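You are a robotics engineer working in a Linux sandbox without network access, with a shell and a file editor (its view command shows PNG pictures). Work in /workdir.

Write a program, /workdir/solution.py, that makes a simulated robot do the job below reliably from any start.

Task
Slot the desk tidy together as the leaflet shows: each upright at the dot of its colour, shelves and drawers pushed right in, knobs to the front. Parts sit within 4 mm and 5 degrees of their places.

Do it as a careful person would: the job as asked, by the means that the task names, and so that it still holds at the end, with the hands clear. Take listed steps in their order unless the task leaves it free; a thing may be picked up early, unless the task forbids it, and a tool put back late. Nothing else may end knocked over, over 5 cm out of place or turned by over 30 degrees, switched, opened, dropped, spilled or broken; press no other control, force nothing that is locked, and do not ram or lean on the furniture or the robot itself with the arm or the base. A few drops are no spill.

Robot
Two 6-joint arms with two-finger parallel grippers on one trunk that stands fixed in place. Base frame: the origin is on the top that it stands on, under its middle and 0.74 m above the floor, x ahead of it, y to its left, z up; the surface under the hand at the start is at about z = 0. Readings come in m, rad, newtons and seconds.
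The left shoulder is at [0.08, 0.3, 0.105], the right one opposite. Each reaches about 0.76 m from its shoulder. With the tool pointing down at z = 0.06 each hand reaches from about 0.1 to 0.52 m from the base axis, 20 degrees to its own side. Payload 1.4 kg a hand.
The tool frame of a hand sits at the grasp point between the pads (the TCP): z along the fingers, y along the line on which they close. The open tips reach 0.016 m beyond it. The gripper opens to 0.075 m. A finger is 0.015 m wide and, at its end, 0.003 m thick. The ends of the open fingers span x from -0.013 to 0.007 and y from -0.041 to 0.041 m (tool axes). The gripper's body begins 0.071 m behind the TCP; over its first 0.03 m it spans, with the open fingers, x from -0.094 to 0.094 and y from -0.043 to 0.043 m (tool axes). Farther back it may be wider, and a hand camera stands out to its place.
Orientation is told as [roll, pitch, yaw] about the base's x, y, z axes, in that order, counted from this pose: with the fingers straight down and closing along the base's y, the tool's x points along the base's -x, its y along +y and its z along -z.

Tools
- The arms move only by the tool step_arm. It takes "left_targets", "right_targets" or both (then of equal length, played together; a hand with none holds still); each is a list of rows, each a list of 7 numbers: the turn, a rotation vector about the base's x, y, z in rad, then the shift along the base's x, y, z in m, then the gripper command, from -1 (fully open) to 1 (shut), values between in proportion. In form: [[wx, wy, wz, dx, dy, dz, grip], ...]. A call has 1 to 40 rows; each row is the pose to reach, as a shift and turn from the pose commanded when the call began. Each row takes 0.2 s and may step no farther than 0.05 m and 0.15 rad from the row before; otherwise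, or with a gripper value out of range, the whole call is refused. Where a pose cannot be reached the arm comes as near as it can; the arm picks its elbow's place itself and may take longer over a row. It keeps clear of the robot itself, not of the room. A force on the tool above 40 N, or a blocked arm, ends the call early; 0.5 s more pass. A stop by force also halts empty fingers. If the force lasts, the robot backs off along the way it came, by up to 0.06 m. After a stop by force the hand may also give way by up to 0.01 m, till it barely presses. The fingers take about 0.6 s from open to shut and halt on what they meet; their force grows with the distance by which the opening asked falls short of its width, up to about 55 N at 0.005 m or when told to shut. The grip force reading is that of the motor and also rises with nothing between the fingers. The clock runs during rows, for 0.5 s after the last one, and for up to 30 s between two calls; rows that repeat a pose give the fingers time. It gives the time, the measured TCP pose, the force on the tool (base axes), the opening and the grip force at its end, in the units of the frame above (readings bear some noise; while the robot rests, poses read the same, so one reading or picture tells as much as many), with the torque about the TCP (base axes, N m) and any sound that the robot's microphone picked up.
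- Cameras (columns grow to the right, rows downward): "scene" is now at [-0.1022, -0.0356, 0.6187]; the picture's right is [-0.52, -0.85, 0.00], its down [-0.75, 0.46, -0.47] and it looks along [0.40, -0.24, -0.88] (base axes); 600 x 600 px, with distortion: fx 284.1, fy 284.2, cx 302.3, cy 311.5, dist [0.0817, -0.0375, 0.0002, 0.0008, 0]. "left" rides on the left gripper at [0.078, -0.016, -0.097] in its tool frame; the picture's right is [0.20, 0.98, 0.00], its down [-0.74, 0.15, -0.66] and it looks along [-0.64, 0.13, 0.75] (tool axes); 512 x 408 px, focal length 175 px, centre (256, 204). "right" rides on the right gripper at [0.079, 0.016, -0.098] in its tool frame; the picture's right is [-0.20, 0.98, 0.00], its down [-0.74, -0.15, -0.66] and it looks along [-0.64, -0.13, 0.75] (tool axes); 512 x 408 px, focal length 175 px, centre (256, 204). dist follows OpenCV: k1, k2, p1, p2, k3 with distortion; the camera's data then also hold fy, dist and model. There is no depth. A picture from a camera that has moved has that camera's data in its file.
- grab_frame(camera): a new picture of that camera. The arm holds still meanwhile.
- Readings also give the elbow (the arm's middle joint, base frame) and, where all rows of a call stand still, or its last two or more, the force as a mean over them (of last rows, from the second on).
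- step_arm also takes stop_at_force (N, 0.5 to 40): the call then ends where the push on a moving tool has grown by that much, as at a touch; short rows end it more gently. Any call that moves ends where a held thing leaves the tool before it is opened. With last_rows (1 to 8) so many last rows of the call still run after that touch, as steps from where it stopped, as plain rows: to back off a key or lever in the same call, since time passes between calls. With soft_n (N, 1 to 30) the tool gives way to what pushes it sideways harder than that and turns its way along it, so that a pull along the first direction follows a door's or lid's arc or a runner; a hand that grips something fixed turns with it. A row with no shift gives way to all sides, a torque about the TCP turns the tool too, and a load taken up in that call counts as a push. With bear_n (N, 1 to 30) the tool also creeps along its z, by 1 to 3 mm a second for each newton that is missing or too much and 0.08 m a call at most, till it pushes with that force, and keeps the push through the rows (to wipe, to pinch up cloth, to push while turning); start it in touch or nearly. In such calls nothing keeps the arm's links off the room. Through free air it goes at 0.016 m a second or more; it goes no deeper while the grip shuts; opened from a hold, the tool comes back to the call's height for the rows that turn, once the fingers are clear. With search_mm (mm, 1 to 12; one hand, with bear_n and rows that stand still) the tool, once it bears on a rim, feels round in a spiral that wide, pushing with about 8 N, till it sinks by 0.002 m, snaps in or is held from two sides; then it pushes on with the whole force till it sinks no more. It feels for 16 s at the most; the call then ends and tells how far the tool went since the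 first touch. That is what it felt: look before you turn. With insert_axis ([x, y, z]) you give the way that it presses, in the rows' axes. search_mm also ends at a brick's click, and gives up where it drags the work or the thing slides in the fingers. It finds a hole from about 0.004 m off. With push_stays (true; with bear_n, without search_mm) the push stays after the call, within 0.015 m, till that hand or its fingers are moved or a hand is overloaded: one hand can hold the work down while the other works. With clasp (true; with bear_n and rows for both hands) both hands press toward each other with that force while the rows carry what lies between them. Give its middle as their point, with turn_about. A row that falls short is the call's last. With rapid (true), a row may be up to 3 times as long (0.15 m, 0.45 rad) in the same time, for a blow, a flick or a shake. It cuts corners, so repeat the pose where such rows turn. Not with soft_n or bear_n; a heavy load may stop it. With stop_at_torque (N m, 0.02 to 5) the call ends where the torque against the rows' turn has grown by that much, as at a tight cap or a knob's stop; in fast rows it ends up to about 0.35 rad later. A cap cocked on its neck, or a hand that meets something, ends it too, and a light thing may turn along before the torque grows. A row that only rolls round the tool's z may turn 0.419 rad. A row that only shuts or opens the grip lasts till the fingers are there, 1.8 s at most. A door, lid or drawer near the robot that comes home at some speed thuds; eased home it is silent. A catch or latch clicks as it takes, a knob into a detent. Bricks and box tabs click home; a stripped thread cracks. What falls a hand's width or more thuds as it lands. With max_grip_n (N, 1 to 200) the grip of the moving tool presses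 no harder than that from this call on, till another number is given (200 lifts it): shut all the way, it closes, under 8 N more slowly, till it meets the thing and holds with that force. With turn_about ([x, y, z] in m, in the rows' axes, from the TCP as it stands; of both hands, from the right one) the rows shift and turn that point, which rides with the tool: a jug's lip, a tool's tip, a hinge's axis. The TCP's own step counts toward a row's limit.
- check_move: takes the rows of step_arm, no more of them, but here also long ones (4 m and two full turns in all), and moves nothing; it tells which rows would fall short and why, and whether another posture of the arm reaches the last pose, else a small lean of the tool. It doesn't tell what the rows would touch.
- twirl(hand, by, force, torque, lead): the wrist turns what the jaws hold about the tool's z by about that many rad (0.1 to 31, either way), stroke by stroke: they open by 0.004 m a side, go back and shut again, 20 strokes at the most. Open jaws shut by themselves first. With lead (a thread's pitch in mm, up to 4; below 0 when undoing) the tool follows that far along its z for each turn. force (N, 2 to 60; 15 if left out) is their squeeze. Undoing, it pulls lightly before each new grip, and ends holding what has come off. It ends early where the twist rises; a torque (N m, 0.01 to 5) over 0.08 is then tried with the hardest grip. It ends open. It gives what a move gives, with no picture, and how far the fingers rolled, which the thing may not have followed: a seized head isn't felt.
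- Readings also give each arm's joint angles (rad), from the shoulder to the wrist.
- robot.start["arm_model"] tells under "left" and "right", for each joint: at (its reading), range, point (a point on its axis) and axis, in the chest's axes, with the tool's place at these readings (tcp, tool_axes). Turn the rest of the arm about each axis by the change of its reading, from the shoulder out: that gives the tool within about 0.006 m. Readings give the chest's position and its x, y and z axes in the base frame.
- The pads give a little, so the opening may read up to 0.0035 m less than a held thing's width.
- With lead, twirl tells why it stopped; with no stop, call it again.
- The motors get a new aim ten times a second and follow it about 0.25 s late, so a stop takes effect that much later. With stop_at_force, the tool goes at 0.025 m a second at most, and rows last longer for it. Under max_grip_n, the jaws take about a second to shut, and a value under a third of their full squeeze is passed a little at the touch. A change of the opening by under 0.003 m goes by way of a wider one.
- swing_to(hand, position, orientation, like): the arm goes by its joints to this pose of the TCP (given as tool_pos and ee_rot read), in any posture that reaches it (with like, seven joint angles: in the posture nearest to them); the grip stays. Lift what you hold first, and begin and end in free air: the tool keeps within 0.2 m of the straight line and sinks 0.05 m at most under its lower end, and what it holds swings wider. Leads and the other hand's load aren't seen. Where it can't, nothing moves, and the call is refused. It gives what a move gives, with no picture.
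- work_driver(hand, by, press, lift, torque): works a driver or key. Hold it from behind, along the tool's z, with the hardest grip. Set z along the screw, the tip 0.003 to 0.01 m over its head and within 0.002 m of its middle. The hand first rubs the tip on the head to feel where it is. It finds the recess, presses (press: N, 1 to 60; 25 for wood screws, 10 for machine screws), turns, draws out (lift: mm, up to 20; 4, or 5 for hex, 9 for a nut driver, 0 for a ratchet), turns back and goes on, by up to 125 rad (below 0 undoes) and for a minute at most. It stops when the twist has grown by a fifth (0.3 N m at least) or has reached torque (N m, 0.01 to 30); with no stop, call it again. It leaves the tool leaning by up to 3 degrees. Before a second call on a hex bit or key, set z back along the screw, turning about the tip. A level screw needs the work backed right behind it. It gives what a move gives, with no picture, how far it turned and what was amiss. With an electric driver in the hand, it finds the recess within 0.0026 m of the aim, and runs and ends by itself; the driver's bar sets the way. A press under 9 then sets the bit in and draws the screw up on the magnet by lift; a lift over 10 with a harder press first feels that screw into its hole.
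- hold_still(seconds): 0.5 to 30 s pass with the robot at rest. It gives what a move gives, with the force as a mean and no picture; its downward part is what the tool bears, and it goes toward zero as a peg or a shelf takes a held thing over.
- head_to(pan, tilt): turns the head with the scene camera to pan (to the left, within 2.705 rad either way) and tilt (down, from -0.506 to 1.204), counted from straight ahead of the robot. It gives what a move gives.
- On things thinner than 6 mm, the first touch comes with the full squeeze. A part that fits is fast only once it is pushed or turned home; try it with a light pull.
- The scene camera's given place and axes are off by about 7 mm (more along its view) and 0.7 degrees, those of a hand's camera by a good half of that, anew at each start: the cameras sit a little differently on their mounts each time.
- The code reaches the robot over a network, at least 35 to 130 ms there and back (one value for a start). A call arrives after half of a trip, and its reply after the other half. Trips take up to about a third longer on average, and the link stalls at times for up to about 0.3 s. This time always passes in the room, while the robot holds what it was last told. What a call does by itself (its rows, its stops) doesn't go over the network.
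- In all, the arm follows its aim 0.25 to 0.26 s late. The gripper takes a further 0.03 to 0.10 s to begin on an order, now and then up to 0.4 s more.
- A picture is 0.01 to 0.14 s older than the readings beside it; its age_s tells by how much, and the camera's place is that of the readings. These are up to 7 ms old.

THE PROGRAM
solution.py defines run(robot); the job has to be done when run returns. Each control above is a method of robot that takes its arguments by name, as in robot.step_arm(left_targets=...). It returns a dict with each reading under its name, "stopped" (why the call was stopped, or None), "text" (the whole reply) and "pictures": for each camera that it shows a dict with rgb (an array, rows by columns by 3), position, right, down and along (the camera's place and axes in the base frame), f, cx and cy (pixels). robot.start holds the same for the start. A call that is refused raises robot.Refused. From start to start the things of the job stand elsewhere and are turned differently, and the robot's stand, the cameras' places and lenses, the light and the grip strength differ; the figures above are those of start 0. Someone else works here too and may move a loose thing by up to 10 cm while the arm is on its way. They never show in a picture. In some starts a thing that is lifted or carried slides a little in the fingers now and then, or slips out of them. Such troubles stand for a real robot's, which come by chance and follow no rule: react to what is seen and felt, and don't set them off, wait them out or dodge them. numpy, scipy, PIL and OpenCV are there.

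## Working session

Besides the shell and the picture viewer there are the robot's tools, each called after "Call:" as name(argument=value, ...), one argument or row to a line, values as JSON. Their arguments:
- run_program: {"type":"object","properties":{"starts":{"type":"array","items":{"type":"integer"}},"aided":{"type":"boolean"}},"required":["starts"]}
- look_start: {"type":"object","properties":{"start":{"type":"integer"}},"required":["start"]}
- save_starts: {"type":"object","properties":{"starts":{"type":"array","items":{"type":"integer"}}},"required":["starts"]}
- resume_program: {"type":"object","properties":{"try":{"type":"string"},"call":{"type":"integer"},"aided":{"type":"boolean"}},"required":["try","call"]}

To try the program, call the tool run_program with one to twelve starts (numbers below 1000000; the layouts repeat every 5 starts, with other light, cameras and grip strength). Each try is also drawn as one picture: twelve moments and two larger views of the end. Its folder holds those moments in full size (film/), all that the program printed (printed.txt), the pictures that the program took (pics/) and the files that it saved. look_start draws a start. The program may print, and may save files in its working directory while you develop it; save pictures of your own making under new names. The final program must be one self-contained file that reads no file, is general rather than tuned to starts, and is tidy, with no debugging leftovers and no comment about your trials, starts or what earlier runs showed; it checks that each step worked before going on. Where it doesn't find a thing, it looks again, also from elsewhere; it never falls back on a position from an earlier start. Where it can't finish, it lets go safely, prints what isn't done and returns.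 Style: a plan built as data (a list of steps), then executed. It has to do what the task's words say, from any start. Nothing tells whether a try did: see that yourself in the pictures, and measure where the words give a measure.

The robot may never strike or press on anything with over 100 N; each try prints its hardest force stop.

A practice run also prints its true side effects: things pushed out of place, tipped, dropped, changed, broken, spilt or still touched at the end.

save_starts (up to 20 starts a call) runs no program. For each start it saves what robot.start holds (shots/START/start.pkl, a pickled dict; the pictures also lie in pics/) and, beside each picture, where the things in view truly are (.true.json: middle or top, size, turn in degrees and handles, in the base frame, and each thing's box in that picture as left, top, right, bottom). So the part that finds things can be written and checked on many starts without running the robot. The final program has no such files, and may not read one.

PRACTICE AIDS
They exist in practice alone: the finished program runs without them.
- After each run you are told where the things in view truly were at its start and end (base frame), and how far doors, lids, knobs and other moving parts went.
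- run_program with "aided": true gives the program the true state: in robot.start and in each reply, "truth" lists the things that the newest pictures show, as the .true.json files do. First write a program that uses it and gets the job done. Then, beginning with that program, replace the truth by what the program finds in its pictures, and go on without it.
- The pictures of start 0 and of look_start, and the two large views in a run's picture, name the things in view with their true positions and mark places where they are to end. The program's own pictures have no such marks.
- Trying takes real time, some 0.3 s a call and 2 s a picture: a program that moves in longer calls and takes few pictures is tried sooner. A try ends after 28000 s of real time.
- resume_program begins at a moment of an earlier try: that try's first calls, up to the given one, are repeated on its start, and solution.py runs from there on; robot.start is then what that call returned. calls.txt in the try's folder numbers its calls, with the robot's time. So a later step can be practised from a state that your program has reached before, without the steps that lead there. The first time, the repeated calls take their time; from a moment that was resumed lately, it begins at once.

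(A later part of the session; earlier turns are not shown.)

```bash
cd /workdir; cat src/c_parts.py src/d_vision.py
```

```text
# ---------------------------------------------------------------- the kit, in mm
# Each part's own frame is turned as it stands in the tidy: x to the right, y to the back, z up.

SLOT_X = {"red": -96.5, "yellow": -36.5, "green": 36.5, "blue": 96.5}
SHELF_LEVELS = (57.5, 102.0)
PANEL_Y, RAIL_Y, BOARD_Y = -39.3, 25.0, 45.3


def base_shape():
    edges = [-111] + [x + side for x in SLOT_X.values() for side in (-4.75, 4.75)] + [111]
    solids = [block(-105, 105, -50, 50, 0, 5), block(-111, 111, -58, -36.2, 0, 20),
              block(-111, 111, 30.2, 42.1, 0, 20), block(-111, 111, 48.6, 58, 0, 20),
              block(-111, -80.2, 42.1, 48.6, 0, 20), block(80.2, 111, 42.1, 48.6, 0, 20)]
    solids += [block(left, right, -36.2, 30.2, 0, 20) for left, right in zip(edges[::2], edges[1::2])]
    return Shape(solids, [spot(circle(x, -52.6, 4.3), 2, 20, colour) for colour, x in SLOT_X.items()])


def upright_shape(colour, left, right):
    """left and right tell the grooves of each face: "panel", or the number of shelves."""
    profile = [(-36, 7), (-35, 6), (29, 6), (30, 7), (30, 20), (42, 20), (42, 148), (28.3, 148), (28.3, 134), (21.7, 134),
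               (21.7, 148), (0, 148), (-16, 142.5), (-48, 117), (-48, 20), (-36, 20)]
    solids = [Prism(profile, 0, -1.5, 1.5)]
    for side, grooves in ((-1, left), (1, right)):
        if grooves == "panel":
            axis, cuts = 0, [PANEL_Y - 3.3, PANEL_Y + 3.3]
        else:
            axis, cuts = 1, [level + rise for level in SHELF_LEVELS[:grooves] for rise in (0, 6.6)]
        cuts = [-200] + cuts + [200]
        solids += [Prism(band(profile, axis, low, high), 0, 1.5 * side, 4.5 * side)
                   for low, high in zip(cuts[::2], cuts[1::2])]
    marks = [spot(circle(3, 130, 8.5), 0, side, colour) for side in (-4.5, 4.5)]
    return Shape(solids, marks + [spot(rectangle(-3.8, 3.8, 0.5, 18), 2, 148, colour)])


def board_shape():
    return Shape([Prism(mirrored([(80, 6), (80, 20), (101, 20), (101, 124)]), 1, -3, 3, "board")])


def rail_shape():
    notch = [(-7.2, 0), (-4.8, 5), (-4.8, 14), (4.8, 14), (4.8, 5), (7.2, 0)]
    outline = [(SLOT_X[colour] + x, z) for colour in ("green", "blue") for x, z in notch]
    outline += [(111, 0), (111, 34), (105, 40)]
    outline += [(26 * np.cos(a), 41 + 26 * np.sin(a)) for a in np.linspace(-0.04, 1.4, 6)]
    return Shape([Prism(mirrored(outline), 1, -3, 3)])


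def panel_shape():
    outline = mirrored([(33, 0), (35, 2), (35, 74), (16, 74), (13.5, 68), (7.5, 63.3), (0, 62)])
    return Shape([Prism(outline, 1, -3, 3)], [spot(circle(0, 35, 20, 16), 1, -3, "yellow")])


def shelf_shape():
    return Shape([Prism(mirrored([(26.5, -45), (28.5, -43), (28.5, 43), (26.5, 45)]), 2, 0, 6)])


def drawer_shape(paint):
    solids = [block(-24.5, 24.5, -44, 44, 0, 3, paint), Prism(circle(0, 18, 6.5, 10), 1, -56, -51),
              Prism(circle(0, 18, 3.5, 8), 1, -51, -44)]
    for side in (-1, 1):
        solids += [block(*sorted((21.5 * side, 24.5 * side)), -44, 44, 0, 35, paint),
                   block(-24.5, 24.5, *sorted((41 * side, 44 * side)), 0, 35, paint)]
    return Shape(solids)


def rest_shape():
    return Shape([block(-125, 125, y - 5, y + 5, 0, 14, "pine") for y in (-22, 22)])


def leaflet_shape():
    return Shape([Prism([(-96, 0), (96, 0), (0, 265)], 0, -210, 210)])


# ---------------------------------------------------------------- the gripper, in mm in the tool's frame

def finger_lines(hand, opening):
    """The edges of the two fingers that stand out in the hand's own camera."""
    lines = []
    for near, (bend, top) in ((True, ((25.2, -53.8), -61.5)), (False, ((22.9, -48.5), -68))):
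        outer = [(5.9, 2.7, 15), (5.9, 7.5, -11.7), (5.9, *bend), (5.9, bend[0], top)]
        outer += [(-24, bend[0], top)] * near
        side = -1 if near == (hand == "left") else 1
        lines += [[(x, side * (y + opening / MM / 2), z) for x, y, z in line]
                  for line in (outer, [(-5.3, -0.5, 14.9), (-48.4, 2.1, -32.2)])]
    return lines


def gripper_lumps(opening):
    """Corners of convex lumps that together cover the fingers and the gripper's body."""
    cuts = [(-6, 0, 3, 16), (-30, 1, 7.6, -12), (-66, 3, 25, -50), (-90, 4, 25.5, -68)]
    lumps = []
    for side in (-1, 1):
        rings = [[(x, side * (y + opening / MM / 2), z) for x in (6, back) for y in (inner, outer)]
                 for back, inner, outer, z in cuts]
        lumps += [lower + upper for lower, upper in zip(rings, rings[1:])]
    lumps.append([(x, y, z) for x in (6, -94) for y in (-48, 48) for z in (-63, -100)])
    lumps.append([(x, y, z) for x in (-14, -74) for y in (-30, 30) for z in (-100, -165)])
    return np.array(lumps) * MM
# ---------------------------------------------------------------- pictures

class View:
    """A picture with its lens, and the camera's pose as read and as believed."""

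    def __init__(self, picture):
        self.rgb = cv2.GaussianBlur(picture["rgb"].astype(np.float32), (0, 0), 0.5)
        self.focal = np.array([picture["f"], picture.get("fy", picture["f"])])
        self.centre = np.array([picture["cx"], picture["cy"]]) - 0.5
        self.dist = np.array(picture.get("dist", np.zeros(5)), float)
        axes = Rotation.from_matrix(np.c_[picture["right"], picture["down"], picture["along"]])
        self.read = frame(axes.as_matrix(), picture["position"])
        self.pose = self.read.copy()
        self.size = np.array(self.rgb.shape[1::-1])
        self.blind = np.zeros(self.rgb.shape[:2], bool)

    def pixels(self, points):
        """Where points given in the camera's frame fall in the picture."""
        flat = points[..., :2] / np.maximum(points[..., 2:], 1e-3)
        if self.dist.any():
            k1, k2, p1, p2, _ = self.dist
            x, y = flat[..., 0], flat[..., 1]
            r2 = np.minimum(x * x + y * y, 2.0)
            scale = 1 + k1 * r2 + k2 * r2 * r2
            flat = np.stack([x * scale + 2 * p1 * x * y + p2 * (r2 + 2 * x * x),
                             y * scale + 2 * p2 * x * y + p1 * (r2 + 2 * y * y)], axis=-1)
        return flat * self.focal + self.centre

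    def rays(self, pixels):
        """Directions in the camera's frame, with a depth of one."""
        flat = (np.asarray(pixels, float) - self.centre) / self.focal
        if self.dist.any():
            flat = cv2.undistortPoints(flat.reshape(-1, 1, 2), np.eye(3), self.dist).reshape(flat.shape)
        return np.concatenate([flat, np.ones(flat.shape[:-1] + (1,))], axis=-1)

    def shows(self, pixels, border=2):
        inside = np.all((pixels > border) & (pixels < self.size - 1 - border), axis=-1)
        column, row = np.moveaxis(np.clip(np.round(pixels), 0, self.size - 1).astype(int), -1, 0)
        return inside & ~self.blind[row, column]

    def colours(self, pixels):
        mesh = pixels.reshape(len(pixels), -1, 2).astype(np.float32)
        found = cv2.remap(self.rgb, mesh, None, cv2.INTER_CUBIC, borderMode=cv2.BORDER_REPLICATE)
        return found.reshape(pixels.shape[:-1] + (3,))

    def covered(self, lumps, rim):
        """The pixels that convex lumps (sets of points in the base frame) cover, widened by a rim."""
        mask = np.zeros(self.blind.shape, np.uint8)
        for lump in lumps:
            local = apply(inverse(self.pose), lump)
            if local[:, 2].max() > 0.01:
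                pixels = np.clip(self.pixels(local[local[:, 2] > 0.01]), -3000, 3000)
                cv2.fillConvexPoly(mask, cv2.convexHull(pixels.round().astype(np.int32)), 1)
        return cv2.dilate(mask, np.ones((2 * rim + 1,) * 2, np.uint8)) > 0

    @cached_property
    def likeness(self):
        """How much each pixel looks like each paint, with the light judged by the table's wood."""
        tint = np.log(self.rgb + 8)
        wood = (np.diff(tint, axis=2) < -0.15).all(2) & ~self.blind
        if wood.sum() > 2000:
            tint += np.log(np.add(PAINTS["table"], 8)) - np.median(tint[wood], axis=0)
        likeness = []
        for name, rgb in PAINTS.items():
            miss = tint - np.log(np.add(rgb, 8), dtype=np.float32)
            light = miss.mean(2)
            hue = np.sum((miss - light[..., None]) ** 2, axis=2) / (0.12 if name in SLOT_X else 0.08) ** 2
            likeness.append(np.exp(-0.5 * (hue + ((light - np.clip(light, -0.9, 0.4)) / 0.15) ** 2)))
        return np.stack(likeness, axis=-1)

    def likeness_at(self, points, hidden):
        """The likeness to each paint at points of the base frame, and which of these can be seen."""
        local = apply(inverse(self.pose), points)
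        pixels = self.pixels(local)
        column, row = np.clip(np.round(pixels), 0, self.size - 1).astype(int).T
        seen = (local[:, 2] > 0.03) & self.shows(pixels) & ~hidden[row, column]
        return self.likeness[row, column] * seen[:, None], seen


def sketch(bodies, eye, size=44):
    """The points that an eye sees on some bodies, their paints, and points on the table all round them."""
    corners = np.concatenate([apply(pose, shape.hull.corners) for shape, pose in bodies])
    shadow = eye + (corners - eye) * eye[2] / np.maximum(eye[2] - corners[:, 2:], 0.2 * eye[2])
    ground = grid(*np.linspace(shadow.min(0) - 0.02, shadow.max(0) + 0.02, size).T[:2], [0.0])
    reach, _, paint, _ = cast(bodies, eye, ground - eye)
    hit = paint >= 0
    near, wide = (cv2.dilate(hit.reshape(size, size).astype(np.uint8), np.ones((k, k))).ravel() > 0 for k in (3, 7))
    return eye + (ground - eye)[hit] * reach[hit, None], paint[hit], ground[wide & ~near]


def resemblance(view, bodies, hidden):
    """How well the colours on and round some bodies agree with a picture, and the share of them that it shows."""
    points, paints, ring = sketch(bodies, view.pose[:3, 3])
    inside, seen = view.likeness_at(points, hidden)
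    around, free = view.likeness_at(ring, hidden)
    own = inside[np.arange(len(points)), paints].sum() / max(seen.sum(), 1)
    spill = around[:, np.setdiff1d(paints, PAINT_INDEX["pine"])].max(1, initial=0).sum() / max(free.sum(), 1)
    return own * (1 - spill), seen.mean()


def likely_places(view, bodies, hidden, count):
    """The poses on the table at which the colours of rigidly joined bodies show best."""
    cell, pad = 6 * MM, 55
    xs, ys = np.arange(-pad, 125 + pad) * cell, np.arange(-155 - pad, 155 + pad) * cell
    points, paints, ring = sketch(bodies, np.array([0, -0.25, 0.7]))
    random = np.random.default_rng(0)
    some, ring = random.permutation(len(points))[:110], random.permutation(ring)[:60]
    points, paints = points[some], paints[some]
    levels = np.round(points[:, 2] / 0.012).astype(int)
    planes = {level: view.likeness_at(grid(xs, ys, [0.012 * level]), hidden)[0].reshape(len(xs), len(ys), -1)
              for level in {0, *levels}}
    table, own = PAINT_INDEX["table"], np.setdiff1d(paints, PAINT_INDEX["pine"])
    layers = {(level, paint): (planes[level][..., paint] - planes[level][..., table]) / len(points)
              for level, paint in set(zip(levels, paints))}
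    outside = 0.5 * (planes[0][..., table] - planes[0][..., own].max(2, initial=0)) / len(ring)
    maps = [layers[key] for key in zip(levels, paints)] + [outside] * len(ring)
    yaws = np.arange(36) * 10 * DEG
    score = np.zeros((len(yaws), len(xs) - 2 * pad, len(ys) - 2 * pad), np.float32)
    for total, yaw in zip(score, yaws):
        cells = np.clip(np.round(apply(spin(z=yaw), np.r_[points, ring])[:, :2] / cell).astype(int), -pad, pad) + pad
        total -= 0.02 * np.sin(yaw)
        for layer, (i, j) in zip(maps, cells):
            total += layer[i:i + total.shape[0], j:j + total.shape[1]]
    places = []
    for _ in range(count):
        k, i, j = np.unravel_index(score.argmax(), score.shape)
        places.append(on_table(xs[i + pad], ys[j + pad], yaws[k]))
        score[np.arange(k - 2, k + 3) % len(yaws), max(i - 4, 0):i + 5, max(j - 4, 0):j + 5] = -np.inf
    return places


def freedom(pivot, shifts_mm, turns_deg):
    """Twists (columns) for shifts along and turns about the axes of a pivot pose, each one spread large."""
    axes, origin = pivot[:3, :3].T, pivot[:3, 3]
    twists = np.r_[np.c_[axes, 0 * axes] * MM, np.c_[cross(origin, axes), axes] * DEG]
    spreads = np.r_[np.broadcast_to(shifts_mm, 3), np.broadcast_to(turns_deg, 3)].astype(float)
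    return (twists * spreads[:, None])[spreads > 0].T


def screw(twist):
    """The motion that a twist leads to."""
    move, rotation = twist[:3], twist[3:]
    bent = cross(rotation, move)
    return frame(turn(rotation), move + bent / 2 + cross(rotation, bent) / 6)


class Outline:
    """The visible edge points of some bodies in a view, and the picture's edges found across each."""

    def __init__(self, view, bodies, others, reach):
        eye = inverse(view.pose)
        bodies = [(shape, eye @ pose) for shape, pose in bodies]
        scene = bodies + [(shape, eye @ pose) for shape, pose in others]
        points = np.concatenate([apply(pose, shape.points) for shape, pose in bodies])
        tangents = np.concatenate([shape.tangents @ pose[:3, :3].T for shape, pose in bodies])
        pixels = view.pixels(points)
        along = view.pixels(points + tangents * Shape.SPACING) - pixels
        length = norm(along) + 1e-9
        thinned = np.diff(np.floor(np.cumsum(np.minimum(length / 2.5, 1))), prepend=0) > 0
        keep = np.flatnonzero(thinned & (points[:, 2] > 0.03) & view.shows(pixels))
        keep = keep[(1 - cast(scene, np.zeros(3), points[keep])[0]) * norm(points[keep]) < 0.4 * MM]
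        self.view, self.count = view, len(keep)
        self.points, self.pixels = points[keep], pixels[keep]
        along = along[keep] / length[keep, None]
        self.normals = along[:, ::-1] * (1, -1)
        if self.count:
            self.find_edges(along, self.expected_contrast(scene, eye), reach)

    def expected_contrast(self, scene, eye):
        """The change of log colour across each edge; none where the background is unknown."""
        up, height = eye[:3, 2], self.view.pose[2, 3]
        rays = self.view.rays(np.r_[self.pixels + 0.6 * self.normals, self.pixels - 0.6 * self.normals])
        _, normal, paint, _ = cast(scene, np.zeros(3), rays)
        colour = PAINT_RGB[paint] * (0.58 + 0.42 * np.maximum(normal @ up, -0.3))[:, None]
        ground = apply(self.view.pose, rays * (height / np.maximum(-rays @ up, 1e-6))[:, None])
        on_top = (paint < 0) & (np.abs(ground[:, 0] - 0.3) < 0.4) & (np.abs(ground[:, 1]) < 0.8)
        colour[paint < 0] = np.nan
        colour[on_top] = PAINTS["table"]
        return np.nan_to_num(np.log(colour[:self.count] / colour[self.count:]))

    def find_edges(self, along, contrast, reach):
        steps = np.arange(-reach - 1, reach + 1.01, 0.5)
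        lines = self.pixels[:, None] + steps[None, :, None] * self.normals[:, None]
        colour = np.maximum(sum(self.view.colours(lines + k * along[:, None]) for k in (-1, 0, 1)) / 3, 0)
        slope = norm(colour[:, 2:] - colour[:, :-2]) * self.view.shows(lines[:, 1:-1], 0)
        before, peak, after = slope[:, :-2], slope[:, 1:-1], slope[:, 2:]
        place = steps[2:-2] + 0.25 * (after - before) / np.maximum(2 * peak - before - after, 1e-6)
        size = peak * 170 / (colour[:, 2:-2].mean(2) + 35)
        strength = np.where((peak >= before) & (peak > after) & (peak > 3.5), 1 - 150 / (size ** 2 + 150), 0)
        change = np.log((colour[:, 4:] + 8) / (colour[:, :-4] + 8))
        light = contrast.mean(1, keepdims=True)
        hue = norm(contrast - light)[:, None]
        same_hue = np.clip(np.einsum("nsc,nc->ns", change, contrast - light) / (0.2 * hue ** 2 + 1e-9), 0, 1)
        same_light = (change.sum(2) * light > 0) | (np.abs(light) < np.where(hue > 0.2, 0.6, 0.3))
        strength *= np.where(hue > 0.2, same_hue, 1) * same_light
        best = np.argsort(-strength, axis=1)[:, :2 + reach // 2]
        self.weight = np.clip(np.hypot(hue / 0.45, light / 0.7), 0.2, 1)[:, 0]
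        self.strength = np.take_along_axis(strength, best, 1)
        self.offset = np.where(self.strength > 0, np.take_along_axis(place, best, 1), 1e3)

    def travel(self, motion):
        """How far each point goes across its edge, in pixels, if the bodies move so in the camera's frame."""
        return np.sum((self.view.pixels(apply(motion, self.points)) - self.pixels) * self.normals, axis=1)

    def slopes(self, twists):
        return np.stack([self.travel(screw(twist * 0.01)) * 100 for twist in twists.T], axis=1)

    def support(self, travel, width):
        """Each point's best edge: how well it fits, and how far off it lies."""
        miss = self.offset - travel[:, None]
        match = self.strength * np.exp(-0.5 * (miss / width) ** 2)
        best = match.argmax(1)
        rows = np.arange(self.count)
        return match[rows, best], miss[rows, best]

    def search(self, twists, reach, start):
        """The amounts of the twists that lay the most points on edges."""
        slopes = self.slopes(twists).astype(np.float32)
        steps = np.arange(-reach - 1, reach + 1.01, 0.5)
        random = np.random.default_rng(0)
        rows = (np.arange(self.count) * len(steps)).astype(np.int32)
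        seeds, spread = -start[None], 1.0
        for width, draws in ((2.0, 2500), (1.6, 800), (1.2, 600), (0.9, 500), (0.8, 400)):
            match = self.strength[:, None] * np.exp(-0.5 * ((self.offset[:, None] - steps[:, None]) / width) ** 2)
            table = (match.max(2) * self.weight[:, None]).ravel()
            tries = seeds[random.integers(len(seeds), size=draws)]
            tries = np.r_[seeds, 0 * seeds[:1], tries + spread * random.normal(size=tries.shape)]
            cells = np.clip(2 * (tries.astype(np.float32) @ slopes.T + reach + 1) + 0.5, 0, len(steps) - 1)
            score = table[cells.astype(np.int32) + rows].sum(1) / self.weight.sum()
            score -= 0.004 * np.sum((tries + start) ** 2, axis=1)
            seeds, spread = tries[np.argsort(-score)[:12]], spread * 0.42
        return seeds[0]


class Fit:
    """Lays the edges of rigidly joined bodies on those of a picture.

    twists (base frame) tell how the bodies may lie off their given poses. motion is the correction,
    quality the share of the visible outline that was found, and count the number of points on it.
    """

    def __init__(self, view, bodies, twists, others=(), reach=10):
        eye = inverse(view.pose)
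        rotation = eye[:3, :3]
        turns = rotation @ twists[3:]
        local = np.r_[rotation @ twists[:3] + cross(eye[:3, 3], turns.T).T, turns]
        self.amounts = np.zeros(twists.shape[1])
        self.motion, self.quality, self.count = np.eye(4), 0.0, 0
        self.doubt = twists @ twists.T
        for span in ([reach] if reach > 3 else []) + [3, 2]:
            outline = Outline(view, [(shape, self.motion @ pose) for shape, pose in bodies], others, span)
            if outline.count < 12:
                self.quality = 0.0
                return
            step = outline.search(local, span, self.amounts) if span > 3 else 0 * self.amounts
            slopes = outline.slopes(local)
            for width in (1.0, 0.8, 0.6, 0.5) if span > 2 else (0.5, 0.45, 0.4):
                match, miss = outline.support(outline.travel(screw(local @ step)), width)
                weighted = slopes.T * match * outline.weight / 0.6 ** 2
                firmness = weighted @ slopes + np.eye(len(step))
                step = step + np.linalg.solve(firmness, weighted @ np.clip(miss, -3, 3) - self.amounts - step)
            self.amounts = self.amounts + step
            self.motion = screw(twists @ step) @ self.motion
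        match, self.miss = outline.support(outline.travel(screw(local @ step)), 0.8)
        self.outline, self.match, self.count = outline, match, outline.count
        self.quality = np.average(match, weights=outline.weight)
        self.doubt = twists @ np.linalg.solve(firmness, twists.T)
```

```bash
cd /workdir; cat src/e_kin.py src/f_room.py src/g_arm.py
```

```text
# ---------------------------------------------------------------- the arm's geometry

JOINT_RANGE = np.array([[-2.583, -1.536, 0.035, -1.536, 0.035, -2.06], [3.019, 2.06, 3.054, 1.536, 3.107, 2.06]])
JOINT_LEVER = np.array([0.4, 0.45, 0.4, 0.28, 0.22, 0.12])
TOOL_DOWN = np.diag([-1.0, 1.0, -1.0])
UPPER_ARM, FOREARM, WRIST_DROP = 0.264, np.array([0.245, 0.0, 0.06]), 0.074
TOOL_FROM_WRIST = np.array([0.044, 0.0, 0.1662])


def about(axis, angles):
    """Rotation matrices about one of the three axes."""
    first, second = (axis + 1) % 3, (axis + 2) % 3
    matrix = np.zeros(np.shape(angles) + (3, 3))
    matrix[..., axis, axis] = 1
    matrix[..., first, first] = matrix[..., second, second] = np.cos(angles)
    matrix[..., second, first] = np.sin(angles)
    matrix[..., first, second] = -np.sin(angles)
    return matrix


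class Linkage:
    """Six joint angles to a tool pose and back, for one or many at a time."""

    def __init__(self, hand):
        self.side = 1 if hand == "left" else -1
        self.foot = np.array([0.06, 0.3 * self.side, 0.105])

    def unfold(self, joints):
        """The tool's pose, and the places of the shoulder, the elbow and the two wrist joints."""
        q = np.moveaxis(np.asarray(joints), -1, 0)
        swung = about(2, -self.side * q[0])
        wrist = swung @ about(1, q[1] + q[2] + q[3] - np.pi)
        places = [self.foot + 0.02 * swung[..., 0]]
        places.append(places[-1] + UPPER_ARM * (swung @ about(1, q[1]))[..., 2])
        places.append(places[-1] + swung @ about(1, q[1] + q[2] - np.pi / 2) @ FOREARM)
        places.append(places[-1] - WRIST_DROP * wrist[..., 2])
        pose = np.zeros(q.shape[1:] + (4, 4))
        pose[..., :3, :3] = wrist @ about(0, self.side * (q[4] - np.pi / 2)) @ about(2, self.side * q[5]) @ TOOL_DOWN
        pose[..., :3, 3] = places[-1] + pose[..., :3, :3] @ TOOL_FROM_WRIST
        pose[..., 3, 3] = 1
        return pose, np.stack(places, axis=-2)

    def pose(self, joints):
        return self.unfold(joints)[0]

    def twists(self, joints):
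        """How the hand moves for a small turn of each joint (columns)."""
        change = (self.pose(joints + 1e-6 * np.eye(6)) @ inverse(self.pose(joints)) - np.eye(4)) / 1e-6
        return change[:, [0, 1, 2, 2, 0, 1], [3, 3, 3, 1, 2, 0]].T

    def joints(self, pose):
        """The joint angles of a pose; not-a-number where the arm is too short."""
        wrist = pose[..., :3, 3] - pose[..., :3, :3] @ TOOL_FROM_WRIST - self.foot
        swing = np.arctan2(wrist[..., 1], wrist[..., 0])
        local = about(2, -swing) @ pose[..., :3, :3] @ TOOL_DOWN
        pitch = np.arctan2(local[..., 0, 2], local[..., 2, 2])
        out = norm(wrist[..., :2]) - 0.02 + WRIST_DROP * np.sin(pitch)
        up = wrist[..., 2] + WRIST_DROP * np.cos(pitch)
        span, lower = np.hypot(out, up), norm(FOREARM)
        with np.errstate(invalid="ignore"):
            shoulder = np.arctan2(out, up) - np.arccos((UPPER_ARM ** 2 + span ** 2 - lower ** 2) / (2 * UPPER_ARM * span))
            elbow = np.arccos((span ** 2 - UPPER_ARM ** 2 - lower ** 2) / (2 * UPPER_ARM * lower))
        elbow = elbow + np.arctan2(FOREARM[2], FOREARM[0])
        return np.stack([-self.side * swing, shoulder, elbow, pitch + np.pi - shoulder - elbow,
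                         np.pi / 2 - self.side * np.arcsin(np.clip(local[..., 1, 2], -1, 1)),
                         self.side * np.arctan2(local[..., 1, 0], local[..., 1, 1])], axis=-1)

    def eased(self, pose, room=0.06):
        """The pose, leaned outward about its tool point as little as gives the joints some room."""
        outward = (pose[:3, 3] - self.foot) * (1, 1, 0)
        axis = cross(outward, np.array([0, 0, 1.0])) / norm(outward)
        poses = np.array([frame(turn(axis * lean * DEG) @ pose[:3, :3], pose[:3, 3]) for lean in range(21)])
        return poses[np.argmax(np.minimum(leeway(self.joints(poses)), room))]


def leeway(joints):
    """How far the nearest joint is from the end of its travel or the arm from full stretch, in rad."""
    room = np.minimum(joints - JOINT_RANGE[0], JOINT_RANGE[1] - joints)
    room[..., 2] = np.minimum(room[..., 2], joints[..., 2] - 0.5)
    return np.nan_to_num(room.min(-1), nan=-1.0)


# ---------------------------------------------------------------- the things on the table

class Thing:
    """Something that stands on the table, sits in another thing or is held by an arm."""

    def __init__(self, name, shape):
        self.name, self.shape = name, shape
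        self.carrier, self.seat = None, None

    def put(self, carrier, seat):
        self.carrier, self.seat = carrier, seat

    @property
    def pose(self):
        return self.seat if self.carrier is None else self.carrier.pose @ self.seat

    @property
    def root(self):
        return self.carrier.root if isinstance(self.carrier, Thing) else self

    @property
    def body(self):
        return self.shape, self.pose


def rod(first, last, radius):
    """A hull round a straight stretch."""
    ball = np.array([(x, y, z) for x in (-1, 0, 1) for y in (-1, 0, 1) for z in (-1, 0, 1) if (x, y, z).count(0) == 1])
    return Hull(np.r_[first + 0.8 * radius * ball, last + 0.8 * radius * ball])


TRUNK = [rod(np.array([0, 0, 0.0]), np.array([0, 0, 0.05]), 0.065),
         rod(np.array([0, 0, 0.05]), np.array([-0.12, 0, 0.6]), 0.04)]
LINK_RADIUS, CAMERA_RADIUS = 0.045, 0.022


class Sweep:
    """How near an arm, with its fingers at some opening and its load, comes to a set of (hull, pose) pairs."""

    def __init__(self, arm, obstacles, opening, load=()):
        self.link = arm.link
        self.obstacles = [(hull, inverse(pose), apply(pose, hull.corners)) for hull, pose in obstacles]
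        skin = [Hull(lump).dots((9 if lump[:, 2].min() > -0.07 else 18) * MM) for lump in gripper_lumps(opening)]
        skin += [apply(seat, shape.hull.dots(12 * MM)) for shape, seat in load]
        stalk = np.linspace(arm.mount[:3, 3], (-0.02, 0, -0.13), 4)
        self.skin = np.concatenate(skin + [stalk]).astype(np.float32)
        self.radius = np.r_[np.zeros(len(self.skin) - 4), [CAMERA_RADIUS] * 4, [LINK_RADIUS] * 13]

    def gaps(self, joints):
        """The least distance to the table and the obstacles, for each row of joint angles."""
        pose, places = self.link.unfold(joints)
        steps = np.linspace(0, 1, 6)[:, None]
        points = np.concatenate([self.skin @ pose[:, :3, :3].transpose(0, 2, 1) + pose[:, None, :3, 3],
                                 places[:, :1] + steps[1:] * (places[:, 1:2] - places[:, :1]),
                                 places[:, 1:2] + steps * (places[:, 2:3] - places[:, 1:2]),
                                 places[:, 3:], (places[:, 2:3] + places[:, 3:]) / 2], axis=1)
        gaps = np.minimum((points[..., 2] - self.radius).min(1), 0.05)
        low, high = points.min(1), points.max(1)
        for hull, local, corners in self.obstacles:
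            first, last = corners.min(0) - 0.09, corners.max(0) + 0.09
            near = np.flatnonzero(np.all((high > first) & (low < last), axis=1))
            if len(near):
                distance = hull.distance(apply(local, points[near])) - self.radius
                gaps[near] = np.minimum(gaps[near], distance.min(1))
        return gaps

    def line(self, first, last):
        count = 2 + int(np.abs(last - first) @ JOINT_LEVER / 0.02)
        return np.linspace(first, last, count)

    def exits(self, joints):
        """Joint angles on straight lines out from a pose: up, and along the gap between the fingers."""
        pose = self.link.pose(joints)
        along = cross(pose[:3, 1], np.array([0, 0, 1.0]))
        poses = [shift(*far * (ahead * along + (0, 0, up))) @ pose @ spin(y=far * lean)
                 for ahead, up in ((0, 1), (1, 0.1), (-1, 0.1), (0.7, 0.7), (-0.7, 0.7))
                 for far in (0.03, 0.06, 0.09, 0.12, 0.16) for lean in (-2.5, 0, 2.5)]
        return self.link.joints(np.array(poses))

    def route(self, first, last, margin):
        """Corners of a free way through joint space, or None."""
        ends = self.gaps(np.array([first, last]))
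        random = np.random.default_rng(0)

        def is_free(joints):
            spare = norm((joints[:, None] - [first, last]) * JOINT_LEVER) * 0.1 + ends - 3 * MM
            return self.gaps(joints) >= np.minimum(spare.min(1), margin)

        if is_free(self.line(first, last)).all():
            return np.array([first, last])
        for count, spread in ((150, 0.3), (400, 0.55)):
            share = np.clip(random.uniform(-0.3, 1.3, (count, 1)), 0, 1)
            nodes = first + share * (last - first)
            nodes += random.normal((0, -0.5, -0.3, -0.3, 0, 0), (0.6, 0.7, 0.7, 1, 0.5, 0.8), nodes.shape) \
                * spread * random.uniform(0.2, 1.4, share.shape)
            nodes = np.r_[nodes, self.exits(first), self.exits(last)]
            nodes = nodes[leeway(nodes) > 0.03]
            nodes = np.r_[[first, last], nodes[is_free(nodes)]]
            cost = norm((nodes[:, None] - nodes) * JOINT_LEVER)
            cost, tried = cost + cost ** 2 + 0.08, set()
            while len(tried) < 400:
                before = dijkstra(cost, indices=1, return_predecessors=True)[1]
                if before[0] < 0:
                    break
                way = [0]
                while way[-1] != 1:
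                    way.append(before[way[-1]])
                for a, b in zip(way, way[1:]):
                    if (a, b) not in tried:
                        tried.add((a, b))
                        if not is_free(self.line(nodes[a], nodes[b])).all():
                            cost[a, b] = cost[b, a] = np.inf
                            break
                else:
                    return nodes[way]
            debug("route failed", ends, len(nodes), len(tried), first, last)
        return None


# ---------------------------------------------------------------- moving an arm

DEAD_BAND = np.array([5.5, 11.5, 11.5, 11, 10, 10]) * 1e-3
STIFFNESS = np.array([80, 80, 80, 10, 10, 10.0])
WIDEST = 0.075


class Trouble(Exception):
    """A step cannot go on as it was meant to."""


class Arm:
    """One arm, steered by its true joint angles: the readings plus offsets that the pictures teach."""

    def __init__(self, robot, hand):
        self.robot, self.hand, self.link = robot, hand, Linkage(hand)
        self.offsets, self.offset_doubt = np.zeros(6), np.eye(6) * (0.8 * DEG) ** 2
        self.take(robot.start)
        self.aim, self.droop, self.way = self.reading, np.zeros(6), np.zeros(6)
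        self.width = WIDEST
        self.given_mount = inverse(self.pose) @ View(robot.start["pictures"][hand]).read
        self.mount = self.given_mount

    def take(self, reply):
        rotation = Rotation.from_euler("xyz", reply[self.hand + "_ee_rot"]).as_matrix() @ TOOL_DOWN
        self.reading = self.link.joints(frame(rotation, reply[self.hand + "_tool_pos"]))
        self.opening = reply[self.hand + "_opening"]
        self.force = np.array(reply[self.hand + "_contact_force"])
        self.reply = reply

    @property
    def joints(self):
        return self.reading + self.offsets

    @property
    def pose(self):
        return self.link.pose(self.joints)

    def send(self, commands, **options):
        """Plays rows of joint angles; tells whether they all ran."""
        rows = [self.aim]
        for command in np.clip(np.array(commands) - self.offsets, JOINT_RANGE[0] + 0.005, JOINT_RANGE[1] - 0.005):
            step = pose_twist(inverse(self.link.pose(rows[-1])) @ self.link.pose(command))
            rows += list(np.linspace(rows[-1], command, 2 + int(max(norm(step[:3]) / 0.042, norm(step[3:]) / 0.13)))[1:])
        for first in range(1, len(rows), 40):
            start, chunk = self.link.pose(self.aim), rows[first:first + 40]
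            targets = [[*turn_vector(pose[:3, :3] @ start[:3, :3].T), *(pose[:3, 3] - start[:3, 3]),
                        1 - 2 * self.width / WIDEST] for pose in self.link.pose(np.array(chunk))]
            self.take(self.robot.step_arm(**{self.hand + "_targets": np.array(targets).tolist()}, **options))
            self.aim = chunk[-1]
            trace(self)
            if self.reply["stopped"] or "out of reach" in self.reply["text"]:
                self.aim, self.droop, self.way = self.reading, np.zeros(6), np.zeros(6)
                return False
        return True

    def follow(self, path, rest=1, **options):
        """Goes along rows of joint angles, leading each joint by what its friction swallows."""
        commands, before = [], self.joints
        for joints in path:
            moving = np.abs(joints - before) > 1.2e-3
            self.way = np.where(moving, np.sign(joints - before), self.way)
            before = np.where(moving, joints, before)
            commands.append(joints + self.droop + self.way * DEAD_BAND)
        return self.send(commands + commands[-1:] * rest, **options)

    def note_droop(self):
        """In free air: learns how far the joints rest from their command, beyond their friction."""
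        self.droop = np.where(self.way != 0, self.aim - self.reading - self.way * DEAD_BAND, self.droop)

    def straight(self, pose, step=0.01):
        """Joint angles along the straight line to a pose."""
        start = self.pose
        twist = pose_twist(inverse(start) @ pose)
        count = 1 + int(max(norm(twist[:3]), 0.2 * norm(twist[3:])) / step)
        path = self.link.joints(np.array([between(start, pose, (k + 1) / count) for k in range(count)]))
        if leeway(path).min() < 0:
            raise Trouble(f"the {self.hand} arm cannot reach there")
        return path

    def glide(self, pose, step=0.01, **options):
        return self.follow(self.straight(pose, step), **options)

    def settle(self, pose, tolerance=1.2 * MM, tries=3):
        """In free air: goes straight to a pose and trims each joint until the tool is there."""
        for _ in range(tries):
            if not self.glide(pose):
                raise Trouble(f"the {self.hand} arm was stopped")
            self.note_droop()
            miss = pose_twist(inverse(pose) @ self.pose)
            debug("  settle", (self.link.joints(pose) - self.joints) * 1000, self.way, miss[:3] / MM, miss[3:] / DEG)
            if max(norm(miss[:3]), 0.15 * norm(miss[3:])) < tolerance:
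                break

    def set_fingers(self, width, **options):
        self.width = width
        self.send([self.aim + self.offsets] * 3, **options)

    def find_fingers(self, view):
        """Learns from a picture of the open fingers where the camera truly sits."""
        view.pose = self.given_mount
        fingers = [(Wires(finger_lines(self.hand, self.opening)), np.eye(4))]
        fit = Fit(view, fingers, freedom(view.pose, (3, 3, 5), 0.3), reach=30)
        if fit.quality > 0.6:
            self.mount = inverse(fit.motion) @ self.given_mount
        return fit.quality > 0.6

    def look(self):
        view = View(self.robot.grab_frame(camera=self.hand)["pictures"][self.hand])
        self.reading = self.link.joints(view.read @ inverse(self.given_mount))
        view.pose = self.pose @ self.mount
        hidden = np.zeros(view.blind.shape, np.uint8)
        for lump in view.pixels(apply(inverse(self.mount), gripper_lumps(self.opening))):
            cv2.fillConvexPoly(hidden, cv2.convexHull(lump.round().astype(np.int32)), 1)
        view.blind = cv2.dilate(hidden, np.ones((3, 3), np.uint8)) > 0
        return view

    def joint_twists(self):
        return self.link.twists(self.joints)

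    def pressing(self, pose, point, force):
        """The joint angles to ask for, so that the soft arm pushes with a force at a point when it is at a pose."""
        joints = self.link.joints(pose)
        if leeway(joints) < 0:
            raise Trouble(f"the {self.hand} arm cannot reach there")
        return joints + np.r_[force, cross(point, force)] @ self.link.twists(joints) / STIFFNESS

    def hulls(self):
        pose, places = self.link.unfold(self.joints)
        links = [rod(first, last, LINK_RADIUS) for first, last in zip([self.link.foot * (1, 1, 0), *places], places)]
        hand = Hull(np.r_[gripper_lumps(self.opening).reshape(-1, 3), self.mount[None, :3, 3] + (0.02, 0, 0)])
        return [(link, np.eye(4)) for link in links] + [(hand, pose)]
```

```bash
cd /workdir; cat src/h_bench.py dev/prelude.py dev/e2.py
```

```text
# ---------------------------------------------------------------- what is known of the table

BACKLASH = 0.2 * DEG
PARKED = np.array([-1.5, -0.35, 1.9, 0.7, 1.57, 0.0])


def grip_pose(point, facing, lean):
    """A tool pose at a point (mm): camera facing that way round z, fingers leaning the same way (degrees)."""
    return shift(*np.multiply(point, MM)) @ spin(z=facing * DEG) @ spin(y=-lean * DEG) @ frame(TOOL_DOWN)


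class Bench:
    """The arms, the things, and the looking and travelling that every step needs."""

    def __init__(self, robot):
        self.robot = robot
        self.arms = {hand: Arm(robot, hand) for hand in HANDS}
        shapes = {"base": base_shape(), "back board": board_shape(), "panda rail": rail_shape(),
                  "lemon panel": panel_shape(), "shelf rest": rest_shape(), "leaflet": leaflet_shape(),
                  "long holder": Shape([block(-125, 125, -55, 55, 0, 20, "pine")]),
                  "short holder": Shape([block(-80, 80, -50, 50, 0, 20, "pine")])}
        for colour, grooves in (("red", (0, 1)), ("yellow", (1, "panel")), ("green", ("panel", 2)), ("blue", (2, 0))):
            shapes[colour + " upright"] = upright_shape(colour, *grooves)
        shapes.update({f"shelf {number}": shelf_shape() for number in (1, 2, 3)})
        shapes.update({paint + " drawer": drawer_shape(paint) for paint in ("pink", "mint", "purple")})
        self.things = {name: Thing(name, shape) for name, shape in shapes.items()}

    def known(self):
        return [thing for thing in self.things.values() if thing.seat is not None]

    def load(self, arm):
        return [thing for thing in self.known() if thing.carrier is arm]

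    def other(self, arm):
        return self.arms["left" if arm.hand == "right" else "right"]

    def obstacles(self, arm, but=()):
        things = [thing for thing in self.known() if thing.carrier is not arm and thing not in but]
        return ([(thing.shape.hull, thing.pose) for thing in things] + self.other(arm).hulls()
                + [(hull, np.eye(4)) for hull in TRUNK])

    def travel(self, arm, joints, margin=0.025):
        load = [(thing.shape, thing.seat) for thing in self.load(arm)]
        sweep = Sweep(arm, self.obstacles(arm), max(arm.opening, arm.width), load)
        corners = sweep.route(arm.joints, joints, margin)
        if corners is None:
            raise Trouble(f"no free way for the {arm.hand} arm")
        debug("travel", arm.hand, len(corners), joints)
        path = []
        for first, last in zip(corners, corners[1:]):
            count = 3 + int(norm((last - first) * JOINT_LEVER) / 0.028)
            share = np.sin(np.linspace(0, np.pi / 2, count + 1)[1:, None]) ** 2
            path += list(first + share * (last - first))
        if not arm.follow(path):
            raise Trouble(f"the {arm.hand} arm was stopped on its way")
        arm.note_droop()

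    def sight(self, arm, view, root, loose=(4, 1.5), reach=14):
        """Where a thing on the table stands for this arm just now, or None; also trims the arm's offsets."""
        bodies = [thing.body for thing in self.known() if thing.root is root]
        others = [thing.body for thing in self.known() if thing.root is not root]
        joints, own = arm.joint_twists(), freedom(root.pose, (loose[0], loose[0], 0), (0, 0, loose[1]))
        play = np.c_[joints * BACKLASH, freedom(view.pose, 0.7, 0.1)]
        doubt = arm.offset_doubt + np.eye(6) * (0.08 * DEG) ** 2
        spread = joints @ doubt @ joints.T + play @ play.T + own @ own.T
        twists = np.linalg.cholesky(spread)
        fit = Fit(view, bodies, twists, others, reach)
        debug("sight", root.name, round(fit.quality, 2), fit.count, tw(inverse(root.pose) @ fit.motion @ root.pose), fit.amounts)
        keep("sight", view, bodies, others, fit)
        if fit.quality < 0.4:
            return None
        seen = inverse(arm.pose) @ fit.motion @ root.pose
        pull, gain = np.linalg.solve(spread, twists @ fit.amounts), -np.linalg.solve(spread, joints @ doubt).T
        arm.offsets = arm.offsets - doubt @ joints.T @ pull
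        arm.offset_doubt = doubt - gain @ (spread - fit.doubt) @ gain.T
        view.pose, seen = arm.pose @ arm.mount, arm.pose @ seen
        root.seat = on_table(*seen[:2, 3], heading(seen))
        debug("  offsets", arm.offsets / DEG, "seen", tw(seen))
        return seen


import pickle
np.set_printoptions(precision=2, suppress=True, linewidth=170)
LOG = []
def tw(T):
    t = pose_twist(T); return np.round(np.r_[t[:3] / MM, t[3:] / DEG], 2)
def debug(*a): print(*a)
NAMES = {}
def keep(tag, view, bodies, others, fit=None):
    LOG.append(dict(tag=tag, rgb=view.rgb.round().astype(np.uint8), focal=view.focal, centre=view.centre, dist=view.dist, read=view.read, pose=view.pose.copy(), blind=np.packbits(view.blind),
        bodies=[(NAMES.get(id(s)), p) for s, p in bodies], others=[(NAMES.get(id(s)), p) for s, p in others], motion=None if fit is None else fit.motion, quality=None if fit is None else fit.quality))
TRACE = []
def trace(a):
    r = a.reply; h = a.hand
    TRACE.append(dict(hand=h, t=r['t'], aim=a.aim.copy(), reading=a.reading.copy(), way=a.way.copy(), force=a.force.copy(), torque=np.array(r[h + '_torque']), q=np.array(r[h + '_joint angles']), pos=np.array(r[h+'_tool_pos']), text=r['text'][:400]))
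def which_layout(robot):
    L = robot.start.get('truth', [dict(name='desk tidy base', centre=(0.247, 0.114))])
    while isinstance(L, dict): L = L.get('things') or L.get('scene') or sum((v if isinstance(v, list) else [] for v in L.values()), [])
    c = [t['centre'] for t in L if t['name'] == 'desk tidy base'][0]
    return int(np.argmin([np.hypot(c[0] - x, c[1] - y) for x, y, _ in LAYOUTS['base']]))
def save_log():
    pickle.dump(TRACE, open('trace.pkl', 'wb'))
    pickle.dump(LOG, open('log.pkl', 'wb'))
TRUE = {'desk tidy base': 'base', 'long board holder': 'long holder', 'short board holder': 'short holder', 'desk tidy leaflet': 'leaflet',
        'pink mini drawer': 'pink drawer', 'green mini drawer': 'mint drawer', 'purple mini drawer': 'purple drawer'}
LAYOUTS = {'base': [(0.257,-0.309,-95),(0.297,0.102,-74),(0.248,0.089,-84),(0.247,0.114,-91),(0.259,0.105,-112)],
 'long holder': [(0.42,-0.063,-93),(0.387,0.402,-89),(0.416,0.364,-94),(0.421,0.387,-90),(0.386,0.404,-75)],
 'short holder': [(0.327,-0.526,-90),(0.318,-0.13,-65),(0.2,-0.143,-88),(0.235,-0.119,-73),(0.146,-0.13,-68)],
 'shelf rest': [(0.171,-0.009,-65),(0.194,0.38,-69),(0.24,0.366,-85),(0.223,0.405,-77),(0.192,0.385,-101)],
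 'pink drawer': [(0.18,-0.607,-117),(0.205,-0.274,-92),(0.224,-0.276,-92),(0.22,-0.269,-87),(0.237,-0.275,-94)],
 'mint drawer': [(0.194,-0.76,-120),(0.276,-0.393,-54),(0.199,-0.367,-89),(0.197,-0.368,-118),(0.254,-0.379,-55)],
 'purple drawer': [(0.452,-0.693,-85),(0.416,-0.303,-103),(0.362,-0.252,-83),(0.405,-0.18,-102),(0.48,-0.176,-73)],
 'leaflet': [(0.62,-0.26,-90),(0.62,0.14,-90),(0.62,0.14,-90),(0.62,0.14,-90),(0.61,0.181,-86)]}
def set_layout(b, n):
    T = b.things
    NAMES.update({id(t.shape): k for k, t in T.items()})
    for k, v in LAYOUTS.items():
        T[k].put(None, on_table(v[n][0], v[n][1], v[n][2] * DEG) @ shift(y=0.006 * ('drawer' in k)))
    for c, x in (('green', -57), ('red', -19), ('blue', 19), ('yellow', 57)): T[c + ' upright'].put(T['short holder'], shift(x * MM))
    T['back board'].put(T['long holder'], shift(0, .036, 0)); T['panda rail'].put(T['long holder'], shift(0, 0, .005)); T['lemon panel'].put(T['long holder'], shift(0, -.036, .005))
    for i in range(3): T[f'shelf {i+1}'].put(T['shelf rest'], shift((i - 1) * .088, 0, .014))
def pick(b, a, part, G, top, width):
    root = part.root
    a.set_fingers(max(width, 0.06))
    rise = top - G[2, 3] + 0.016
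    q = a.link.joints(a.link.eased(part.pose @ shift(z=rise + 0.025) @ G)); print('leeway', leeway(q)); b.travel(a, q)
    seen = b.sight(a, a.look(), root, (10, 3), 24)
    if seen is None: seen = b.sight(a, a.look(), root, (40, 6), 60)
    if seen is None: raise Trouble('not seen')
    seat = inverse(root.pose) @ part.pose
    a.set_fingers(width)
    a.settle(a.link.eased(seen @ seat @ shift(z=rise + 0.005) @ G))
    seen = b.sight(a, a.look(), root)
    a.settle(a.link.eased(seen @ seat @ shift(z=rise + 0.005) @ G))
    a.glide(seen @ seat @ G, 0.004)
    a.set_fingers(0.0)
    seen = b.sight(a, a.look(), root)
    err = pose_twist(inverse(a.pose) @ seen @ seat @ G)
    print('grasp err', tw(twist_pose(err)), 'opening', a.opening, a.force)
    part.put(a, twist_pose(err * (1, 0, 1, 0, 1, 0)) @ inverse(G))
    up = a.pose.copy(); up[2, 3] += 0.03
    a.glide(a.link.eased(up), 0.003)
    print('lifted', a.force, tw(inverse(up) @ a.pose), a.reply['stopped'])
Z = np.array([0, 0, 1.0])
def attempts(b, a, part, slot, tab, u, v, thick, length, sigma):
    base = b.things['base']
    u, v, tab = np.array(u, float), np.array(v, float), np.array(tab) * MM
    def tool(home, du=0, dv=0, dz=0, tau=0, sig=0, yaw=0, pivot=None):
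        p = tab if pivot is None else pivot
        return home @ shift(*(p + (du * u + dv * v + dz * Z) * MM)) @ spin(*(tau * cross(Z, u) + sig * cross(Z, v) + yaw * cross(u, v)) * DEG) @ shift(*-p) @ inverse(part.seat)
    def rel(home):
        t = pose_twist(shift(*-tab) @ inverse(home) @ part.pose @ shift(*tab))
        return np.r_[np.array([t[:3] @ u, t[:3] @ v, t[2]]) / MM, np.array([t[3:] @ cross(Z, u), t[3:] @ cross(Z, v), t[3:] @ cross(u, v)]) / DEG]
    def say(tag, home):
        F = home[:3, :3].T @ a.force
        print('   ', tag, rel(home), 'F', np.array([F @ u, F @ v, F[2]]), a.reply['stopped'] or '', a.reply['t'])
    b.travel(a, a.link.joints(a.link.eased(tool(base.pose @ slot, dz=32))))
    view = a.look(); b.sight(a, view, base, (10, 3), 24); keep('held', view, [part.body], [t.body for t in b.known() if t is not part])
    cases = [('s', 0, 0, 0), ('s', 2, 2, 0), ('s', -2, -2, 0.7), ('o', 0, 0, 0), ('o', 2, 2, 0), ('o', -2, -2, 0), ('o', 2, -2, 1), ('o', -2, 2, -1), ('o', 0, 0, 0)]
    for n, (kind, eu, ev, ey) in enumerate(cases):
        a.glide(a.link.eased(tool(base.pose @ slot, dz=24), 0.02), 0.004)
        view = a.look(); seen = b.sight(a, view, base)
        if seen is None: raise Trouble('base lost')
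        true = seen @ slot
        home = tool(true, eu, ev, 0, yaw=ey) @ part.seat
        print('== case', part.name, kind, eu, ev, ey)
        if kind == 's':
            a.settle(a.link.eased(tool(home, dz=18), 0.02)); say('hover', true)
            r = b.robot.step_arm(**{a.hand + '_targets': [[0, 0, 0, 0, 0, 0, 1]] * 3}, bear_n=10, search_mm=5, insert_axis=[0, 0, -1])
            a.take(r); trace(a); print(r['text'][:r['text'].find('left_tool')][:500]); say('search', true)
            r = b.robot.step_arm(**{a.hand + '_targets': [[0, 0, 0, 0, 0, 0, 1]] * 3}); a.take(r); trace(a); say('still', true)
            a.aim, a.droop, a.way = a.reading, np.zeros(6), np.zeros(6)
        else:
            low = tab + (u * thick / 2 + v * length / 2) * MM
            T = lambda du, dv, dz, tau, sig, yaw: tool(home, du, dv, dz, tau, sig, yaw, low)
            R = home[:3, :3]
            def press(rows):
                a.follow([a.pressing(T(*p), apply(T(*p) @ part.seat, at), R @ (f[0] * u + f[1] * v - f[2] * Z)) for p, at, f in rows])
            ramp = lambda first, last, k: [tuple(np.array(x) + (np.array(y) - x) * s for x, y in zip(first, last)) for s in np.linspace(0, 1, k + 1)[1:]]
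            a.settle(T(-3.5, -3, 18, 4, sigma, 1)); say('hover', true)
            s0 = ((-3.5, -3, 18, 4, sigma, 1), low, (0, 0, 0)); s1 = ((-3.5, -3, 13.5, 4, sigma, 1), low, (0, 0, 3))
            press(ramp(s0, s1, 6)); say('touch', true)
            s2 = ((1, 1, 12, 4, sigma, 1), low, (1.8, 1.2, 2.5))
            press(ramp(s1, s2, 8)); say('slide', true)
            s3 = ((1, 1, 11, 3, 0, 0), tab, (1.5, 1.2, 3.5))
            press(ramp(s2, s3, 6)); say('level', true)
            s4 = ((0, 0, 6, 0, 0, 0), tab, (0.7, 0.7, 4))
            rows = ramp(s3, s4, 12)
            press([(p + (0, 0, 0, 0, 0, 1.2 * np.sin(k * np.pi / 3)), at, f) for k, (p, at, f) in enumerate(rows)]); say('wiggle', true)
            press(ramp(s4, ((0, 0, 0, 0, 0, 0), tab, (0, 0, 6)), 6)); say('home', true)
        if n == len(cases) - 1 or n == 0:
            view = a.look(); keep('held', view, [part.body], [t.body for t in b.known() if t is not part])
        if n < len(cases) - 1:
            a.glide(shift(z=0.018) @ a.pose, 0.003); say('out', true)
    part.put(base, slot)
    a.set_fingers(0.03)
    a.glide(a.link.eased(shift(z=0.05) @ a.pose), 0.006)
def run(robot):
    b = Bench(robot); n = which_layout(robot); set_layout(b, n); T = b.things; base = T['base']
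    print('layout', n, str(robot.start.get('truth'))[:200])
    try:
        for h, a in b.arms.items(): print(h, a.find_fingers(View(robot.start['pictures'][h])), tw(inverse(a.given_mount) @ a.mount))
        b.travel(b.arms['right'], PARKED)
        a = b.arms['left']
        pick(b, a, base, grip_pose((0, -3, 24), 90, 0), 0.02, 0.069)
        goal = on_table(0.31, 0.05, -90 * DEG)
        a.glide(shift(z=0.015) @ goal @ inverse(base.seat))
        a.glide(shift(z=-0.002) @ goal @ inverse(base.seat), 0.003); print('down', a.force, tw(base.pose))
        base.put(None, goal)
        a.set_fingers(0.069)
        a.glide(shift(z=0.05) @ a.pose, 0.004)
        b.sight(a, a.look(), base)
        pick(b, a, T['back board'], grip_pose((0, 0, 100), 0, 8), .124, .022)
        attempts(b, a, T['back board'], shift(y=BOARD_Y * MM), (0, 0, 6), (0, 1, 0), (-1, 0, 0), 6, 160, 2)
        b.travel(a, PARKED)
        a = b.arms['right']
        pick(b, a, T['blue upright'], grip_pose((0, -12, 118), 90, 25), .148, .024)
        attempts(b, a, T['blue upright'], shift(SLOT_X['blue'] * MM), (0, -3, 6), (-1, 0, 0), (0, -1, 0), 9, 66, 3)
        b.travel(a, PARKED)
    except Trouble as e:
        print('TROUBLE', e, [a.reply['text'][:300] for a in b.arms.values()])
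    finally:
        save_log()
```

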